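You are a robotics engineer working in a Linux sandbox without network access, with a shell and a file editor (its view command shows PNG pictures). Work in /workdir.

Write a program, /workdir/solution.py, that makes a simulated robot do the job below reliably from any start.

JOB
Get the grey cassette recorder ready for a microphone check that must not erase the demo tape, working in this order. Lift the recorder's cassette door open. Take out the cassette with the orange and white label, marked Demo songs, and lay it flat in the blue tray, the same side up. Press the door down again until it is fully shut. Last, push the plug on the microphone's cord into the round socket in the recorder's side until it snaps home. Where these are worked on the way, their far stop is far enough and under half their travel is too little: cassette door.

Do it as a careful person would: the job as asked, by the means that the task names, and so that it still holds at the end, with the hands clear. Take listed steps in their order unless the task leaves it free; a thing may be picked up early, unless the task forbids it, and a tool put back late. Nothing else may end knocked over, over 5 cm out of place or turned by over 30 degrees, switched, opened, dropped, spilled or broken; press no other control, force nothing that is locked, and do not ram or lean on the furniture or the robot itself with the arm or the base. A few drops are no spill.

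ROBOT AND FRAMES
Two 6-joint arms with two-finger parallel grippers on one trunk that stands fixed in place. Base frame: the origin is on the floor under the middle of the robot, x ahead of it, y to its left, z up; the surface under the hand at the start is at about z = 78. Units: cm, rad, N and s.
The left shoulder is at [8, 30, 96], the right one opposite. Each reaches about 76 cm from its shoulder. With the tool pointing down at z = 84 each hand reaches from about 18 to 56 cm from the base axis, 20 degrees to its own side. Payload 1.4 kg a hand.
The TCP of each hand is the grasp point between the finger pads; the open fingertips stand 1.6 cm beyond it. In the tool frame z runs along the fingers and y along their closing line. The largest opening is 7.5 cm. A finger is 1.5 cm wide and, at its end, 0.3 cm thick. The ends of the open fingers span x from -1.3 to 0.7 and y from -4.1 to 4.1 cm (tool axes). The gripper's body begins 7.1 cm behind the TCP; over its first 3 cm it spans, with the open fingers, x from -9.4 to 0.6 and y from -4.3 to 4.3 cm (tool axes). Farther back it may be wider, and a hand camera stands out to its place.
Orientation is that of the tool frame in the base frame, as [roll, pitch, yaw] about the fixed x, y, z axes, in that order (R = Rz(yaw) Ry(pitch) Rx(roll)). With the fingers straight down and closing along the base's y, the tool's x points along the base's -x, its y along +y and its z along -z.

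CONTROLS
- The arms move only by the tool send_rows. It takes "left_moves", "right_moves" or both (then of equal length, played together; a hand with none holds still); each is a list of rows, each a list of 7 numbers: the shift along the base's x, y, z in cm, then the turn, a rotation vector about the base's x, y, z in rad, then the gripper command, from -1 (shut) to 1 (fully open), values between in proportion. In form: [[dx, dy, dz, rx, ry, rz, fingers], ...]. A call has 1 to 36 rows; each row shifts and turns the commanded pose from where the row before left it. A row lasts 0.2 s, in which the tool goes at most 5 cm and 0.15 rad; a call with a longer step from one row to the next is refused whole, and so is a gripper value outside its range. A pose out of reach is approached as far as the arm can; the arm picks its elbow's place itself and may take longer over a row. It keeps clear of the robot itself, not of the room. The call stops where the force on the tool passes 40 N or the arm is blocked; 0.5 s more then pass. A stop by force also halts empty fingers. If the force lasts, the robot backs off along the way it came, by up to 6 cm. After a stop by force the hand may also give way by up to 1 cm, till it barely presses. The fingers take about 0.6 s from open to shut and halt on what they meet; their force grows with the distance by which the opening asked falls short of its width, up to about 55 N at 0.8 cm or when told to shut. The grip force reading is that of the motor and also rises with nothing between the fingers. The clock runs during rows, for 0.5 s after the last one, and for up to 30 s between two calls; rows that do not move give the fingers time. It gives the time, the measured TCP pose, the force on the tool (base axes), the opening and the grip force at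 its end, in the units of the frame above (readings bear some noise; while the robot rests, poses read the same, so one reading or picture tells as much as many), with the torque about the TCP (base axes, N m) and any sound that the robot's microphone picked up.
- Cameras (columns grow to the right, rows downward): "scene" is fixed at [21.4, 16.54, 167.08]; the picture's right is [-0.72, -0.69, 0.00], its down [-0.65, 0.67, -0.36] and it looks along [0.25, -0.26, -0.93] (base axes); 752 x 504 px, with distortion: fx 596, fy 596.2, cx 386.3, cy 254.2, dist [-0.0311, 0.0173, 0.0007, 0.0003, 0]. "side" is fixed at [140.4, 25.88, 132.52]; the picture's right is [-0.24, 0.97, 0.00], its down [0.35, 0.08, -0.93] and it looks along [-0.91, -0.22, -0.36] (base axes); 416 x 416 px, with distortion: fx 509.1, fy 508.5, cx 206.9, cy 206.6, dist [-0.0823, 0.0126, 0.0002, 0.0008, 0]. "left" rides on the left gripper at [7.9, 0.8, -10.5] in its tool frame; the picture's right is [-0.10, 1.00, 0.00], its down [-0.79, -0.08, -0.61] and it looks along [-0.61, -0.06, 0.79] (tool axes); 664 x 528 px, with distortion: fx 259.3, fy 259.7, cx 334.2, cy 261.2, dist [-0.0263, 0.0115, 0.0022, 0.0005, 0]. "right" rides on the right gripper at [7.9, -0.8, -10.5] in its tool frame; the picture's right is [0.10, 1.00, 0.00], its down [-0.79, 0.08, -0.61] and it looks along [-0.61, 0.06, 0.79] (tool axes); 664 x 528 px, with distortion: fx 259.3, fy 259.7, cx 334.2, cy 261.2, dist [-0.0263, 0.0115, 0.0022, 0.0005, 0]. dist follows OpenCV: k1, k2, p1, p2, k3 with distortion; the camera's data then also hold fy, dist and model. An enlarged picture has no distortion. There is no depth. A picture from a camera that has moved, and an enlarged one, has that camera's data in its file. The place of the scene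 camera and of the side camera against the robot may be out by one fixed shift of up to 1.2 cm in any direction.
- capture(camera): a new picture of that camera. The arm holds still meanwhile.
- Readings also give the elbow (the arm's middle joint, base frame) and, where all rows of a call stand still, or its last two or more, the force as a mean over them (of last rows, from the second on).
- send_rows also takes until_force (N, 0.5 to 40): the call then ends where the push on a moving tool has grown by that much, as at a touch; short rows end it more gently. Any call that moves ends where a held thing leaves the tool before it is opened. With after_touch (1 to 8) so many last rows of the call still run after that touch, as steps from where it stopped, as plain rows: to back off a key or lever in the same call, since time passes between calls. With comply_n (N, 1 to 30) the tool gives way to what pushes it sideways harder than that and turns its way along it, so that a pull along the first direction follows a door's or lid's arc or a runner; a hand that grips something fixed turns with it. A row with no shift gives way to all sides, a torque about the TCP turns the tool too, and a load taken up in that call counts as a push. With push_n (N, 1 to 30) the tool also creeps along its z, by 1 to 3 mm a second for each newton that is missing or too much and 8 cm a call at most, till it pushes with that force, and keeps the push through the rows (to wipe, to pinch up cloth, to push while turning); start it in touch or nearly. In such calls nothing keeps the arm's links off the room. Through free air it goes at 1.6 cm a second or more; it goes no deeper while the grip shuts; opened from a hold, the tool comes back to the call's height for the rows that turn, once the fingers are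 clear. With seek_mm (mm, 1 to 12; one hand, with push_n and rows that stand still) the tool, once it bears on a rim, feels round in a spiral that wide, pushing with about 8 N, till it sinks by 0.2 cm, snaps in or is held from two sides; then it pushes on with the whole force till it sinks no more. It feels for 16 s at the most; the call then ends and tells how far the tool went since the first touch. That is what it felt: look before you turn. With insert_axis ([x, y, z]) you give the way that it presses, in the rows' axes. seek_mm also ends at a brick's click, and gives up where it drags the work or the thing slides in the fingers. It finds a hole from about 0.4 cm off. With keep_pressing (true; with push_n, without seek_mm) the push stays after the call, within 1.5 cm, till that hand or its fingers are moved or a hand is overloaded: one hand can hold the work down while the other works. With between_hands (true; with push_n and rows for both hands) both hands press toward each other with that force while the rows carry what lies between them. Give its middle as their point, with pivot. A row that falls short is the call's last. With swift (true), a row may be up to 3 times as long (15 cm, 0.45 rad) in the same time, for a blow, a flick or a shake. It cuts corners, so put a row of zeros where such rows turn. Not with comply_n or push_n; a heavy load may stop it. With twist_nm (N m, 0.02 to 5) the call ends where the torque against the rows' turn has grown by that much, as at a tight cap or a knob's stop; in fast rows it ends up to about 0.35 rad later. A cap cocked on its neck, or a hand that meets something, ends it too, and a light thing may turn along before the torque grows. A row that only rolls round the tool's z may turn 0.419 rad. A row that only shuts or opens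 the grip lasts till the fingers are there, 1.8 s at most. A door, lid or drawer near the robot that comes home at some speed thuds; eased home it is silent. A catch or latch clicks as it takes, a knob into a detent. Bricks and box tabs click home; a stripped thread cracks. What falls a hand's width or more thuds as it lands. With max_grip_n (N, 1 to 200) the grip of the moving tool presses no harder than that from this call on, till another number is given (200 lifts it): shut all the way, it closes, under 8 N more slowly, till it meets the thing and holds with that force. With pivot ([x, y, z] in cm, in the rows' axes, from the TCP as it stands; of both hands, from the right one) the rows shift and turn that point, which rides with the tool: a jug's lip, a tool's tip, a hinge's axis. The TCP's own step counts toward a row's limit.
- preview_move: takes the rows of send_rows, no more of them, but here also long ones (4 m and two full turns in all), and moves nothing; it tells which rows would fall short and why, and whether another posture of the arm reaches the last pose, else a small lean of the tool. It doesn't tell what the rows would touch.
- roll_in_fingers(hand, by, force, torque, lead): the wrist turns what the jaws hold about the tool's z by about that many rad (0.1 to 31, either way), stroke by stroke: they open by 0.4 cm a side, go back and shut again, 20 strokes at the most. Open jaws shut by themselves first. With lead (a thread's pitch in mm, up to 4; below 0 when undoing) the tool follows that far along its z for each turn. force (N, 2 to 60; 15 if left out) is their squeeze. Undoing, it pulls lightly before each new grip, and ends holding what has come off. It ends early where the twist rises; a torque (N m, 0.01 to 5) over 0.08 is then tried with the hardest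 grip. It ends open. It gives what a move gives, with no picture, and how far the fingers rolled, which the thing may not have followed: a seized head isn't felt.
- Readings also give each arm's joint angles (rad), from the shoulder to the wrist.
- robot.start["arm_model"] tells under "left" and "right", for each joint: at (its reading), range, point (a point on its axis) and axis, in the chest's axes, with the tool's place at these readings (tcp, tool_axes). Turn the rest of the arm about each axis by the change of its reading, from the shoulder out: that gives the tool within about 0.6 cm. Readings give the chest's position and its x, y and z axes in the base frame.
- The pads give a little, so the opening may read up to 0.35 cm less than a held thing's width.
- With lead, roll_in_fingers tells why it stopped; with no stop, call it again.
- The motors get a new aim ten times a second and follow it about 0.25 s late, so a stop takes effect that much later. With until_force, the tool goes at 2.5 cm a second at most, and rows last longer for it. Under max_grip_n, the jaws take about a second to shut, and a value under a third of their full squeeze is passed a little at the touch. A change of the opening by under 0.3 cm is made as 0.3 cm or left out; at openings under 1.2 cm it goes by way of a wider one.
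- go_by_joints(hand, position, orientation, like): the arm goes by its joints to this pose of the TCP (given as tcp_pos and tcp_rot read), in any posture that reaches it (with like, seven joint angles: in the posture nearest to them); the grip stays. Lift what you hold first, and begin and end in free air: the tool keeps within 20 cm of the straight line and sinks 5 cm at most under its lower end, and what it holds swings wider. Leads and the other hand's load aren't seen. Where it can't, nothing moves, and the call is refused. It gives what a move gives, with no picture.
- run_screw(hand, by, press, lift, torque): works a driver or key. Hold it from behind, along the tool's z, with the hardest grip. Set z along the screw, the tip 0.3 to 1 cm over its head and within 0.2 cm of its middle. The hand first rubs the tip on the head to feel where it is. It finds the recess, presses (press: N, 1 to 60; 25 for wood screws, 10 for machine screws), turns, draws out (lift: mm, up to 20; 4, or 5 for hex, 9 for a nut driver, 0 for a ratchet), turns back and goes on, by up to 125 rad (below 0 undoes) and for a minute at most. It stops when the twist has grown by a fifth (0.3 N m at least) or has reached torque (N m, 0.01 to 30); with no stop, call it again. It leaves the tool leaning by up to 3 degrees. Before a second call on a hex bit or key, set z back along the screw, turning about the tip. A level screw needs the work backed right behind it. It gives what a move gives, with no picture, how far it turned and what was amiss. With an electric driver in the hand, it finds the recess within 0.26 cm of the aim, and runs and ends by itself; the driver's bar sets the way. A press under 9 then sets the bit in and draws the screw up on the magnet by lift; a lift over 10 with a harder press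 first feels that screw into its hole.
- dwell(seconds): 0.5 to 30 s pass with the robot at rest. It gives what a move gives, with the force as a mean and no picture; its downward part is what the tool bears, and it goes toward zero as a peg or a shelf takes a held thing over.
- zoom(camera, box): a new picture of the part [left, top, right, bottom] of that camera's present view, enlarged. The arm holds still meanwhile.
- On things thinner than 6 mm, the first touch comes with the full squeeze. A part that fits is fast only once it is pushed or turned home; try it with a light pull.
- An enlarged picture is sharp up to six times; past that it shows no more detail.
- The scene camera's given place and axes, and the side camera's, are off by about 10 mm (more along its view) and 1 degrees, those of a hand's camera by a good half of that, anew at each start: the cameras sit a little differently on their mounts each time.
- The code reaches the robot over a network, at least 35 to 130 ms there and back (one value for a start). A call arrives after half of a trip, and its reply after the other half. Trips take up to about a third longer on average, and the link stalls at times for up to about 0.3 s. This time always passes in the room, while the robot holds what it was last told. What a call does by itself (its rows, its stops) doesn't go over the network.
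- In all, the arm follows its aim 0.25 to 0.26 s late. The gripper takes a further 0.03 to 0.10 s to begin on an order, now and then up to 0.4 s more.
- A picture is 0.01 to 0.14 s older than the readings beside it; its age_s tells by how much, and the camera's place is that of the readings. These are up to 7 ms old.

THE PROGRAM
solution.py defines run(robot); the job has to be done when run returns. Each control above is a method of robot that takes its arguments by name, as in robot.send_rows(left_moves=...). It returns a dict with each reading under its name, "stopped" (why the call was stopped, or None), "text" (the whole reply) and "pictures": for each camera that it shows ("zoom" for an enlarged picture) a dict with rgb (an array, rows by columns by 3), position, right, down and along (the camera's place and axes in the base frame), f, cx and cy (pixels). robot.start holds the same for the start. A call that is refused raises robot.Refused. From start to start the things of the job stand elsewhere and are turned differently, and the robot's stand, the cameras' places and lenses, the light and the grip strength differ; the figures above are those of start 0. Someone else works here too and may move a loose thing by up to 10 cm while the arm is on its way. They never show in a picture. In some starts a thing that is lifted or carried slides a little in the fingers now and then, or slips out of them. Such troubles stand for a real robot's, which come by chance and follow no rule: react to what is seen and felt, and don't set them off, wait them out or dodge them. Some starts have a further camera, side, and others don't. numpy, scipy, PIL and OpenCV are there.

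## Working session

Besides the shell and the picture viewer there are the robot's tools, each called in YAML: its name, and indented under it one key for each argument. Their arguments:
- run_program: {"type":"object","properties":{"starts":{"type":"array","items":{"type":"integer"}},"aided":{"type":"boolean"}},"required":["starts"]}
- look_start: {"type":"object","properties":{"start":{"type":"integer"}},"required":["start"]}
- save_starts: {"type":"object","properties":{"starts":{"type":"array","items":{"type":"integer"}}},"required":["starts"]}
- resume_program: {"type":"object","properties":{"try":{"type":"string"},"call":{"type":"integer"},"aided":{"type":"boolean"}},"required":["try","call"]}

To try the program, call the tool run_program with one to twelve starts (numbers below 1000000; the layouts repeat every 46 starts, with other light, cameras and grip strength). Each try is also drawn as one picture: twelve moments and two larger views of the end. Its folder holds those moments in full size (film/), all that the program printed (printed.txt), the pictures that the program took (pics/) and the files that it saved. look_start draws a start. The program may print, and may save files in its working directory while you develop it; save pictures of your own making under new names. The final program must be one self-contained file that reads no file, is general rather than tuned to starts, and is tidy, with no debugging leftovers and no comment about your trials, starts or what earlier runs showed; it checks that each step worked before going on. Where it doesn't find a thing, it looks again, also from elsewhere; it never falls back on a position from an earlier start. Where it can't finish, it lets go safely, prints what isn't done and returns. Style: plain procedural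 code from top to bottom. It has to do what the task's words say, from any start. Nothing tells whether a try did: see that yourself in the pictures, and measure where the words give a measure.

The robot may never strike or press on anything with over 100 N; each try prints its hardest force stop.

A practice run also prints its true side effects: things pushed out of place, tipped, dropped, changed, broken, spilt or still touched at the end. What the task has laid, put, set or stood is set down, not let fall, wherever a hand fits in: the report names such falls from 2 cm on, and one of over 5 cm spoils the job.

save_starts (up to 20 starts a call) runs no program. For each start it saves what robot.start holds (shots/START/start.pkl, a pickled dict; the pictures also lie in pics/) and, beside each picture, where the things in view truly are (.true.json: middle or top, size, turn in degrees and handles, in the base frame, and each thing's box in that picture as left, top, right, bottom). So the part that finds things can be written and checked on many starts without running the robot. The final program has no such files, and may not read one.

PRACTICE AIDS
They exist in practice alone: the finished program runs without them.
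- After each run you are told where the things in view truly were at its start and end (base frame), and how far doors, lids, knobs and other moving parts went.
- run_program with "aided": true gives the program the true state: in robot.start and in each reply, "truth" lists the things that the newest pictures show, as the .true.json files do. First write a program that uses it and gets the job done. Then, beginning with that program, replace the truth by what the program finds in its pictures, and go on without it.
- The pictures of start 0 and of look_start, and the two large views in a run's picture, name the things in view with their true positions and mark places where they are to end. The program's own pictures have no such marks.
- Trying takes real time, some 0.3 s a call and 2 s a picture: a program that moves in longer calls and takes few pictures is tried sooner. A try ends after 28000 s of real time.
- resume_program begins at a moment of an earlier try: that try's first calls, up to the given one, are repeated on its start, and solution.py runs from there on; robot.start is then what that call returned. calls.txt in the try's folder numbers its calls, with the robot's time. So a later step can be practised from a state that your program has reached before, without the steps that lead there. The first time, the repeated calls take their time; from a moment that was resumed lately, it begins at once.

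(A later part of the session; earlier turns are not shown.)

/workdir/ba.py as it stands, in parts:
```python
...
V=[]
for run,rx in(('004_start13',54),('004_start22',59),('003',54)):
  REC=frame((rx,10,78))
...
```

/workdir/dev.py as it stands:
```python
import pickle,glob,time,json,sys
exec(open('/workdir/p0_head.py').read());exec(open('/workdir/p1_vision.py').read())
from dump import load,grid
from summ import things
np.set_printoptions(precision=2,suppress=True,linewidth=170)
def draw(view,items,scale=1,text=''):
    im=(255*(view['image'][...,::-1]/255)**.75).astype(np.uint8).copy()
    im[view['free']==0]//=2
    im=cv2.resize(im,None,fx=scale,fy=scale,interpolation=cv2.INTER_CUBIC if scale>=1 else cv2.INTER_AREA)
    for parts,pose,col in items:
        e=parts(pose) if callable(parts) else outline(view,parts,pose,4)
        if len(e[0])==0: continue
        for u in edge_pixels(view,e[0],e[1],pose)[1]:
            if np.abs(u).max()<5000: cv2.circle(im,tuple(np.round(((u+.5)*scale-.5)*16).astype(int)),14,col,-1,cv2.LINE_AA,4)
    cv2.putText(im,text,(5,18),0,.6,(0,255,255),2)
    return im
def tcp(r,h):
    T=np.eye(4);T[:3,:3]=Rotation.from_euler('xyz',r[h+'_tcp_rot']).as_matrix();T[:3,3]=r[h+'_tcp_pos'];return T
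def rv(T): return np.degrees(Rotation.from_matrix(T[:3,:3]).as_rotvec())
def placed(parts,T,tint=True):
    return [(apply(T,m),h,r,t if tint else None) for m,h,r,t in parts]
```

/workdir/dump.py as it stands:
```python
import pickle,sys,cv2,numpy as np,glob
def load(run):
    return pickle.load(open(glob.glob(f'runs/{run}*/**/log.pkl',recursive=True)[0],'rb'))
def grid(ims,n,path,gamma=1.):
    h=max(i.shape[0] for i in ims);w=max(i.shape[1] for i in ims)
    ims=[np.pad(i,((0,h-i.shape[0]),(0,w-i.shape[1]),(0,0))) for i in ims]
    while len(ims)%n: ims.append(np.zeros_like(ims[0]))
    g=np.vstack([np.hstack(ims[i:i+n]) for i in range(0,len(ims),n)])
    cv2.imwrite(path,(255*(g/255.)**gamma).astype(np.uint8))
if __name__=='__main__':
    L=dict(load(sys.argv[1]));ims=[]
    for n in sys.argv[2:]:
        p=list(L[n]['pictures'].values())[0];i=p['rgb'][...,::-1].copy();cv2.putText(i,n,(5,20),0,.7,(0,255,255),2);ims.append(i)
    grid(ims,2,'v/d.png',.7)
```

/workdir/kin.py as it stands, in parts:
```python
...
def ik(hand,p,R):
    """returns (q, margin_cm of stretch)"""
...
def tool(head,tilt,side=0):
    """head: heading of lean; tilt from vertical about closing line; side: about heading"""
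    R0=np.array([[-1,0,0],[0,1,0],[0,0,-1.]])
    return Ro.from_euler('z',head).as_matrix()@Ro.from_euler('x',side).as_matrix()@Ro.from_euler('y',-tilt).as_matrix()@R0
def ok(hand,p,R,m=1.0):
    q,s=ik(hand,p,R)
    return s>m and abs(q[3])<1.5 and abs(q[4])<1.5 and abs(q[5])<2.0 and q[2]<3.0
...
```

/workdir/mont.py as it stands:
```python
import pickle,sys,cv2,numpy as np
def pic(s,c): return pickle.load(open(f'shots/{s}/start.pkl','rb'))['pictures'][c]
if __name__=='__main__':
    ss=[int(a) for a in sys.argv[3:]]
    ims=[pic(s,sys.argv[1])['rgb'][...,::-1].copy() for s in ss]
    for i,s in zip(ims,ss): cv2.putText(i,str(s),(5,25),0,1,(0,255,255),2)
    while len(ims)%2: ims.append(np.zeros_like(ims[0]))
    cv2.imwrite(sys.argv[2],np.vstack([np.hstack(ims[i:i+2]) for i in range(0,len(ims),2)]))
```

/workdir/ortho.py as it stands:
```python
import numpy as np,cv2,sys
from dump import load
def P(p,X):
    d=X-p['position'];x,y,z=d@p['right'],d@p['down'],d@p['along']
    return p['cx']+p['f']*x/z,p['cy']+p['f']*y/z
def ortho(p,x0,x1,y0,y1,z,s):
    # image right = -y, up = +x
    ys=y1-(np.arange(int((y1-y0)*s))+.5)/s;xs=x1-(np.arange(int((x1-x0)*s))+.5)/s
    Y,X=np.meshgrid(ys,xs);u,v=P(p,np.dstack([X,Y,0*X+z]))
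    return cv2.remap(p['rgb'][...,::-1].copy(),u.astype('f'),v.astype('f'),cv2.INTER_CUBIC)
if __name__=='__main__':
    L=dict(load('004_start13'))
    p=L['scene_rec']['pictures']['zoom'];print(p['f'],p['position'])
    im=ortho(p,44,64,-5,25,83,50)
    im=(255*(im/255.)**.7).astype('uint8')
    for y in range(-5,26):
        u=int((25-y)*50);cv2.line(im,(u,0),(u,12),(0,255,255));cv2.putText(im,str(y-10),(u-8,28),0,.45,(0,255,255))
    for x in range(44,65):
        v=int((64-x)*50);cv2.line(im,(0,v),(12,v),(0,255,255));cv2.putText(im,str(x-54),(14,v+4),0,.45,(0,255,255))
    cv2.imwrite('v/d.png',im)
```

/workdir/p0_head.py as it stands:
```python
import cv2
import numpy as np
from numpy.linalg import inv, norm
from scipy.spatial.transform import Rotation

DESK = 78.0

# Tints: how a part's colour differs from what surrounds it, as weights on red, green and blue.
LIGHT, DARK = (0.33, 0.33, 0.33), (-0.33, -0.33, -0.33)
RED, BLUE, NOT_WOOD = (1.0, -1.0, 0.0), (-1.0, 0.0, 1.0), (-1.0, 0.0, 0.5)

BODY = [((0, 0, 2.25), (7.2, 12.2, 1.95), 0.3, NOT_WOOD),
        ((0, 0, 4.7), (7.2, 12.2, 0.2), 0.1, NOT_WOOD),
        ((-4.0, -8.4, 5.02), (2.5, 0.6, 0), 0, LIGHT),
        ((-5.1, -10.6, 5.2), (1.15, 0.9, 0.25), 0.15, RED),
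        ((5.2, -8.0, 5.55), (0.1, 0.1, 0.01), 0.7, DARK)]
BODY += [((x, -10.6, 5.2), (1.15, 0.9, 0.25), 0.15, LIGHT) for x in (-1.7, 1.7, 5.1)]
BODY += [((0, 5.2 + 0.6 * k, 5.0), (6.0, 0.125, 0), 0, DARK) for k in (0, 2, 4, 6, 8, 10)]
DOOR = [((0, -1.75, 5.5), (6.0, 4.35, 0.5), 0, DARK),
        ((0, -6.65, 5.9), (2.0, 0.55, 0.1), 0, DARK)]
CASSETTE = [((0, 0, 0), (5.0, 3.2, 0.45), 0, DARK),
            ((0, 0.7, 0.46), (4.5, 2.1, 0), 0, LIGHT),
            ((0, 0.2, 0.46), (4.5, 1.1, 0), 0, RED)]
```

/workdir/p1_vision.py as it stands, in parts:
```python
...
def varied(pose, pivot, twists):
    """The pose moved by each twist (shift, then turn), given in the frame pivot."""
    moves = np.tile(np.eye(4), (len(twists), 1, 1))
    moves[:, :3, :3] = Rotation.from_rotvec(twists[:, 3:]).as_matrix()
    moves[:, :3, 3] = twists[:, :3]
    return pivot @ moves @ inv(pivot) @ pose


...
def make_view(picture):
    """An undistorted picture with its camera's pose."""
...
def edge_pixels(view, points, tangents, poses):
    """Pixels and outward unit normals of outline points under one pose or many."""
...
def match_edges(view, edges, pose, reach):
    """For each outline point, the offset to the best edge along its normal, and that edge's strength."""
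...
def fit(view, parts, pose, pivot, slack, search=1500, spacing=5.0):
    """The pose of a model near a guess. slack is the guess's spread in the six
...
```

View /workdir/v/d.png

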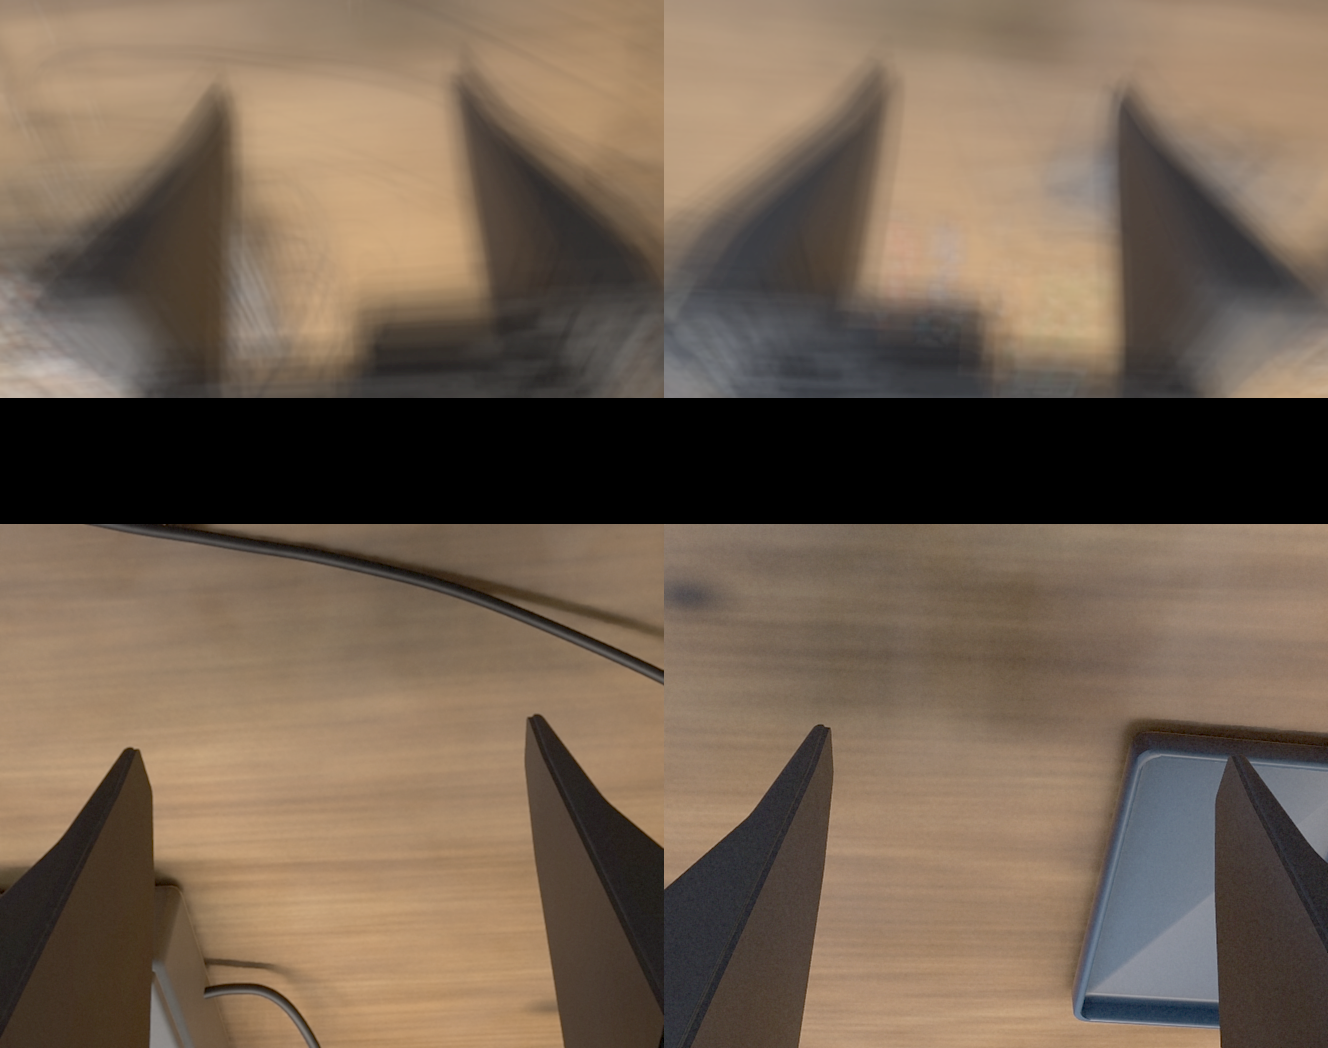

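```bash
cd /workdir; cat > bf.py <<'E'
from dev import *
from mont import pic
def fingers(V,width):
    pts,tan=[],[]
    for side in(1,-1):
        line=(V+[0,width/2,0])*[1,side,1]
        if side<0: line=line[::-1]
        for (a,b),n in zip(zip(line[:-1],line[1:]),CNT if side>0 else CNT[::-1]):
            pts+=list(a+(b-a)*((np.arange(n)+.5)/n)[:,None]);tan+=[(b-a)/norm(b-a)]*n
    return np.array(pts),np.array(tan),np.tile(DARK,(len(pts),1))
L=dict(load('004_start22'));v=make_view(L['tips_left']['pictures']['zoom']);T=tcp(L['start'],'left');v['pose']=inv(T)@v['pose']
def tri(a,b):
    eye=v['pose'][:3,3];ra,rb=[v['pose'][:3,:3]@np.r_[(np.array(u)-v['centre'])/v['f'],1] for u in(a,b)]
    m=np.array([1,-1,1]);t=np.linalg.lstsq(np.c_[ra*m,-rb],eye-eye*m,rcond=None)[0];return eye+t[1]*rb
V=np.array([tri(*p) for p in[((150,524),(556,470)),((153,370),(536,338)),((152,271),(525,238)),((139,227),(528,193)),((127,225),(540,191)),((64,333),(609,279)),((0,385),(664,324))]])
print(V);V[:,1]-=3.75
CNT=[8,8,8,4,14,10]
views=[]
for s in range(36):
    d=pickle.load(open(f'shots/{s}/start.pkl','rb'))
    for h in('left','right'):
        w=make_view(d['pictures'][h]);w['pose']=inv(tcp(d,h))@w['pose'];views.append([w,None,h,d[h+'_width']])
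for run in('004_start22','004_start13'):
    L=dict(load(run))
    for h in('left','right'):
        w=make_view(L['tips_'+h]['pictures']['zoom']);w['pose']=inv(tcp(L['start'],h))@w['pose'];views.append([w,None,h,7.51])
SL=np.array([.35,.35,.35,.008,.008,.008]);V0=V.copy()
for it in range(6):
    n=V.size;H=np.eye(n)/.5**2;g=(V0-V).ravel()/.5**2;tw=[]
    for i in range(4): H[3*i+1,3*i+1]+=1/.02**2;g[3*i+1]+=(0-V[i,1])/.02**2
    for a in views:
        w,_,h,wd=a;piv=w['pose'];sh=lambda at:fingers(V,wd)
        P,q=fit(w,sh,np.eye(4),piv,SL,search=400);a[1]=P
        if q<.5: continue
        E=inv(piv)@P@piv;t=np.r_[E[:3,3],np.radians(rv(E))];tw.append(np.r_[t,q])
        e=sh(P);_,pix,nr,off,st,fr=match_edges(w,e,P,3)
        Jp=((edge_pixels(w,e[0],e[1],varied(np.eye(4),piv,t+1e-4*np.eye(6)))[1]-pix)*nr).sum(-1).T/1e-4
        Jd=np.array([((edge_pixels(w,*fingers(V+1e-5*u.reshape(-1,3),wd)[:2],P)[1]-pix)*nr).sum(-1)/1e-5 for u in np.eye(n)]).T
        W=st/(1+(off/1.)**2)
        A=(Jp.T*W)@Jp+np.diag(1/SL**2);B=(Jp.T*W)@Jd
        H+=(Jd.T*W)@Jd-B.T@np.linalg.solve(A,B);g+=(Jd.T*W)@off-B.T@np.linalg.solve(A,(Jp.T*W)@off-t/SL**2)
    V=V+np.linalg.solve(H,g).reshape(-1,3);tw=np.array(tw);tw[:,3:6]*=57.3
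    print(len(tw),tw.mean(0),tw.std(0))
print(V.round(2).tolist())
grid([draw(w,[(lambda at:fingers(V,wd),P,(0,255,0))])[150:480] for w,P,h,wd in views[-4:-2]+views[18:20]],2,'v/d.png')
E
python3 bf.py
```

```text
[[-0.55  2.74 -4.13]
 [ 0.14  2.79 -2.36]
 [ 1.05  2.81 -1.19]
 [ 1.77  2.83 -1.09]
 [ 1.8   3.   -1.11]
 [ 1.62  3.49 -2.97]
 [ 2.11  3.63 -4.39]]
73 [ 0.02 -0.22 -0.51  0.19  0.   -0.04  0.72] [0.24 0.25 0.48 0.09 0.1  0.18 0.05]
76 [ 0.03  0.01  0.06  0.18 -0.   -0.04  0.78] [0.25 0.35 0.65 0.15 0.11 0.2  0.04]
76 [ 0.03  0.03  0.1   0.09 -0.01 -0.04  0.85] [0.25 0.33 0.65 0.21 0.14 0.24 0.03]
76 [ 0.03  0.    0.1   0.   -0.01 -0.05  0.86] [0.25 0.34 0.65 0.19 0.13 0.25 0.03]
76 [ 0.03 -0.    0.1  -0.   -0.01 -0.05  0.86] [0.25 0.34 0.65 0.18 0.12 0.25 0.03]
76 [ 0.03 -0.    0.1  -0.   -0.01 -0.05  0.86] [0.25 0.34 0.65 0.18 0.12 0.25 0.03]
[[-3.15, 0.0, -2.02], [-1.65, -0.06, -0.09], [-0.41, -0.06, 1.31], [0.59, -0.04, 1.35], [0.72, 0.2, 1.25], [0.77, 0.65, -1.49], [0.85, 1.52, -3.81]]
```

View /workdir/v/d.png

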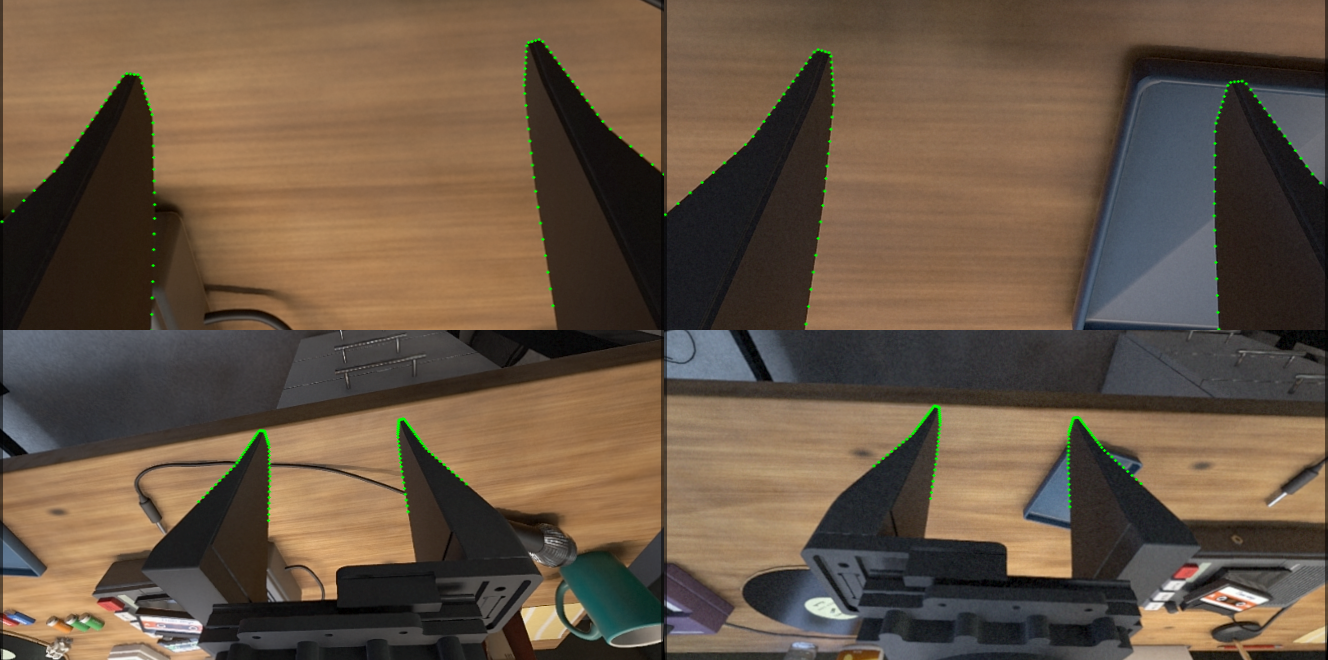

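```bash
cd /workdir
cat > t2.py <<'E'
from kin import *
TIP=np.array([.65,0,1.45])
def best(h,c,yaw,m=1.5):
    for tilt in range(20,66,5):
        for hd in(yaw,yaw+180):
            a=np.radians(hd);R=tool(a,np.radians(tilt));tip=np.array([c[0],c[1],84.2])-3.2*np.array([np.cos(a),np.sin(a),0])
            if ok(h,tip-R@TIP,R,m): return tilt
    return None
Y=list(range(-90,90,10))
print('          ',' '.join(f'{y:3d}' for y in Y))
for rec in[(54,10),(54,15),(59,10),(59,15),(64,0),(64,10),(69,5)]:
    for dx in(0,-4):
        c=(rec[0]+dx,rec[1]-2.5)
        print(rec,f'{dx:2d}',' '.join((lambda l,r:'---' if l is None and r is None else (f'l{l}' if r is None or (l is not None and l<r) else f'r{r}'))(best('left',c,y),best('right',c,y)) for y in Y))
print('door, right hand, stretch margin at tab / at 50deg / at 100deg')
for rec in[(54,10),(59,15),(64,10),(69,5)]:
  for roll in(90,-90):
    for hd,tilt in((20,55),(35,55),(50,55),(35,45),(50,45)):
        R=tool(np.radians(hd),np.radians(tilt))@Ro.from_euler('z',roll,degrees=True).as_matrix()
        o=[]
        for tip in([-1.5,-6.8,83.2],[-1.5,-3,90.5],[-1.5,3.5,92]):
            q,s=ik('right',np.array(tip)+[*rec,0]-R@[.1,0,1.45],R);o.append(f'{s:5.1f}')
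        print(rec,roll,hd,tilt,*o,q[3:].round(2),'cam side y',(R@[7.9,0,-10.5]).round(1))
E
python3 t2.py
```

```text
           -90 -80 -70 -60 -50 -40 -30 -20 -10   0  10  20  30  40  50  60  70  80
(54, 10)  0 l25 l20 l20 l20 l20 l20 l20 l20 l20 l20 l20 l20 l20 l25 r30 r30 r35 r40
(54, 10) -4 l20 l20 l20 l20 l20 l20 l20 l20 l20 l20 l20 l20 l20 l20 l20 l20 l20 l20
(54, 15)  0 l20 l20 l20 l20 l20 l20 l20 l20 l20 l20 l20 l20 l20 l20 l20 r40 r40 r45
(54, 15) -4 l20 l20 l20 l20 l20 l20 l20 l20 l20 l20 l20 l20 l20 l20 l20 l20 l20 l20
(59, 10)  0 --- l40 l30 l30 l25 l25 l25 l25 l25 l25 l25 l30 l35 r40 r40 r40 r45 r55
(59, 10) -4 l30 l25 l20 l20 l20 l20 l20 l20 l20 l20 l20 l20 l20 r30 r30 r35 r35 r40
(59, 15)  0 --- l35 l30 l25 l20 l20 l20 l20 l20 l20 l20 l25 l25 l35 r45 r50 r55 r60
(59, 15) -4 l20 l20 l20 l20 l20 l20 l20 l20 l20 l20 l20 l20 l20 l20 l20 r40 r45 r50
(64, 0)  0 --- --- l55 l50 l45 l45 l40 l45 r45 r40 r40 r35 r35 r40 r40 r45 r50 r65
(64, 0) -4 --- l55 l45 l40 l35 l35 l35 l35 r35 r35 r30 r30 r30 r30 r30 r35 r40 r50
(64, 10)  0 --- l65 l50 l40 l35 l35 l35 l35 l35 l35 l40 l45 r50 r50 r50 r55 r60 ---
(64, 10) -4 --- l45 l35 l30 l30 l25 l25 l25 l25 l25 l30 l35 r40 r40 r40 r45 r50 r60
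(69, 5)  0 --- --- --- l60 l55 l50 l50 l45 l50 l50 r55 r55 r55 r55 r55 r65 --- ---
(69, 5) -4 --- --- l55 l45 l45 l40 l40 l40 l40 l45 r45 r45 r45 r45 r45 r50 r60 ---
door, right hand, stretch margin at tab / at 50deg / at 100deg
(54, 10) 90 20 55  17.9  14.4   9.7 [ 0.04 -0.35  1.83] cam side y [-10.8   4.5   6. ]
(54, 10) 90 35 55  17.1  14.1   9.9 [-0.02 -0.08  1.62] cam side y [-11.6   1.5   6. ]
(54, 10) 90 50 55  14.8  12.0   8.4 [0.04 0.2  1.43] cam side y [-11.6  -1.5   6. ]
(54, 10) 90 35 45  14.0  10.4   6.2 [ 0.35 -0.06  1.63] cam side y [-10.6   2.2   7.4]
(54, 10) 90 50 45  11.7   8.5   4.7 [0.42 0.17 1.4 ] cam side y [-10.8  -0.6   7.4]
(54, 10) -90 20 55  14.6  10.6   5.2 [ 0.24 -0.48 -1.2 ] cam side y [ -5.4 -10.4   6. ]
(54, 10) -90 35 55  17.0  13.3   8.2 [ 0.05 -0.22 -1.41] cam side y [ -2.5 -11.4   6. ]
(54, 10) -90 50 55  17.9  14.5   9.8 [-0.01  0.05 -1.61] cam side y [  0.5 -11.7   6. ]
(54, 10) -90 35 45  13.8   9.7   4.6 [ 0.43 -0.18 -1.38] cam side y [ -1.6 -10.7   7.4]
(54, 10) -90 50 45  14.8  10.8   6.1 [ 0.36  0.04 -1.62] cam side y [  1.3 -10.8   7.4]
(59, 15) 90 20 55  10.9   7.6   2.9 [ 0.3  -0.35  1.83] cam side y [-10.8   4.5   6. ]
(59, 15) 90 35 55  10.3   7.3   3.0 [ 0.24 -0.08  1.63] cam side y [-11.6   1.5   6. ]
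(59, 15) 90 50 55   8.1   5.4   1.6 [0.34 0.18 1.44] cam side y [-11.6  -1.5   6. ]
(59, 15) 90 35 45   7.2   3.7  -0.6 [ 0.82 -0.07  1.64] cam side y [-10.6   2.2   7.4]
(59, 15) 90 50 45   5.1   1.9  -2.0 [0.82 0.15 1.41] cam side y [-10.8  -0.6   7.4]
(59, 15) -90 20 55   7.5   3.7  -1.6 [ 0.67 -0.46 -1.22] cam side y [ -5.4 -10.4   6. ]
(59, 15) -90 35 55   9.9   6.4   1.3 [ 0.37 -0.21 -1.42] cam side y [ -2.5 -11.4   6. ]
(59, 15) -90 50 55  10.9   7.6   2.9 [ 0.24  0.06 -1.61] cam side y [  0.5 -11.7   6. ]
(59, 15) -90 35 45   6.8   2.9  -2.2 [ 0.83 -0.18 -1.39] cam side y [ -1.6 -10.7   7.4]
(59, 15) -90 50 45   7.8   4.1  -0.7 [ 0.82  0.05 -1.62] cam side y [  1.3 -10.8   7.4]
(64, 10) 90 20 55   9.4   6.6   2.6 [ 0.29 -0.25  1.75] cam side y [-10.8   4.5   6. ]
(64, 10) 90 35 55   8.2   5.6   2.1 [0.29 0.02 1.56] cam side y [-11.6   1.5   6. ]
(64, 10) 90 50 55   5.5   3.2   0.1 [0.54 0.28 1.37] cam side y [-11.6  -1.5   6. ]
(64, 10) 90 35 45   5.1   2.1  -1.5 [0.81 0.02 1.56] cam side y [-10.6   2.2   7.4]
(64, 10) 90 50 45   2.6  -0.2  -3.4 [0.83 0.23 1.33] cam side y [-10.8  -0.6   7.4]
(64, 10) -90 20 55   7.3   3.9  -0.9 [ 0.63 -0.37 -1.3 ] cam side y [ -5.4 -10.4   6. ]
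(64, 10) -90 35 55   9.1   6.0   1.6 [ 0.34 -0.11 -1.49] cam side y [ -2.5 -11.4   6. ]
(64, 10) -90 50 55   9.4   6.6   2.6 [ 0.27  0.16 -1.68] cam side y [  0.5 -11.7   6. ]
(64, 10) -90 35 45   6.0   2.5  -2.0 [ 0.81 -0.09 -1.48] cam side y [ -1.6 -10.7   7.4]
(64, 10) -90 50 45   6.4   3.1  -1.0 [ 0.82  0.13 -1.7 ] cam side y [  1.3 -10.8   7.4]
(69, 5) 90 20 55   7.0   4.7   1.4 [ 0.36 -0.15  1.68] cam side y [-10.8   4.5   6. ]
(69, 5) 90 35 55   5.2   3.1   0.3 [0.47 0.12 1.49] cam side y [-11.6   1.5   6. ]
(69, 5) 90 50 55   2.0   0.2  -2.2 [0.63 0.37 1.29] cam side y [-11.6  -1.5   6. ]
(69, 5) 90 35 45   2.2  -0.3  -3.2 [0.81 0.1  1.47] cam side y [-10.6   2.2   7.4]
(69, 5) 90 50 45  -0.8  -3.0  -5.6 [0.85 0.31 1.25] cam side y [-10.8  -0.6   7.4]
(69, 5) -90 20 55   6.1   3.1  -1.0 [ 0.6  -0.27 -1.37] cam side y [ -5.4 -10.4   6. ]
(69, 5) -90 35 55   7.3   4.7   0.9 [ 0.39 -0.01 -1.56] cam side y [ -2.5 -11.4   6. ]
(69, 5) -90 50 55   7.0   4.6   1.3 [ 0.38  0.26 -1.76] cam side y [  0.5 -11.7   6. ]
(69, 5) -90 35 45   4.2   1.1  -2.7 [ 0.81 -0.01 -1.56] cam side y [ -1.6 -10.7   7.4]
(69, 5) -90 50 45   4.0   1.2  -2.2 [ 0.84  0.22 -1.79] cam side y [  1.3 -10.8   7.4]
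```

```bash
cd /workdir
python3 - <<'E'
from dev import *
ims=[]
for run in('004_start13','004_start22'):
    L=dict(load(run))
    for n in('scene_tray','scene_plug'):
        ims.append(L[n]['pictures']['zoom']['rgb'][:,126:626,::-1].copy())
from ortho import ortho
L=dict(load('004_start22'))
ims.append(ortho(L['scene_plug']['pictures']['zoom'],38,48,5,15,78.6,50))
ims.append(ortho(L['scene_tray']['pictures']['zoom'],42.4,59,-30.8,-14.2,79.4,30))
grid(ims,3,'v/d.png',.75)
E
```

```text
(no output)
```

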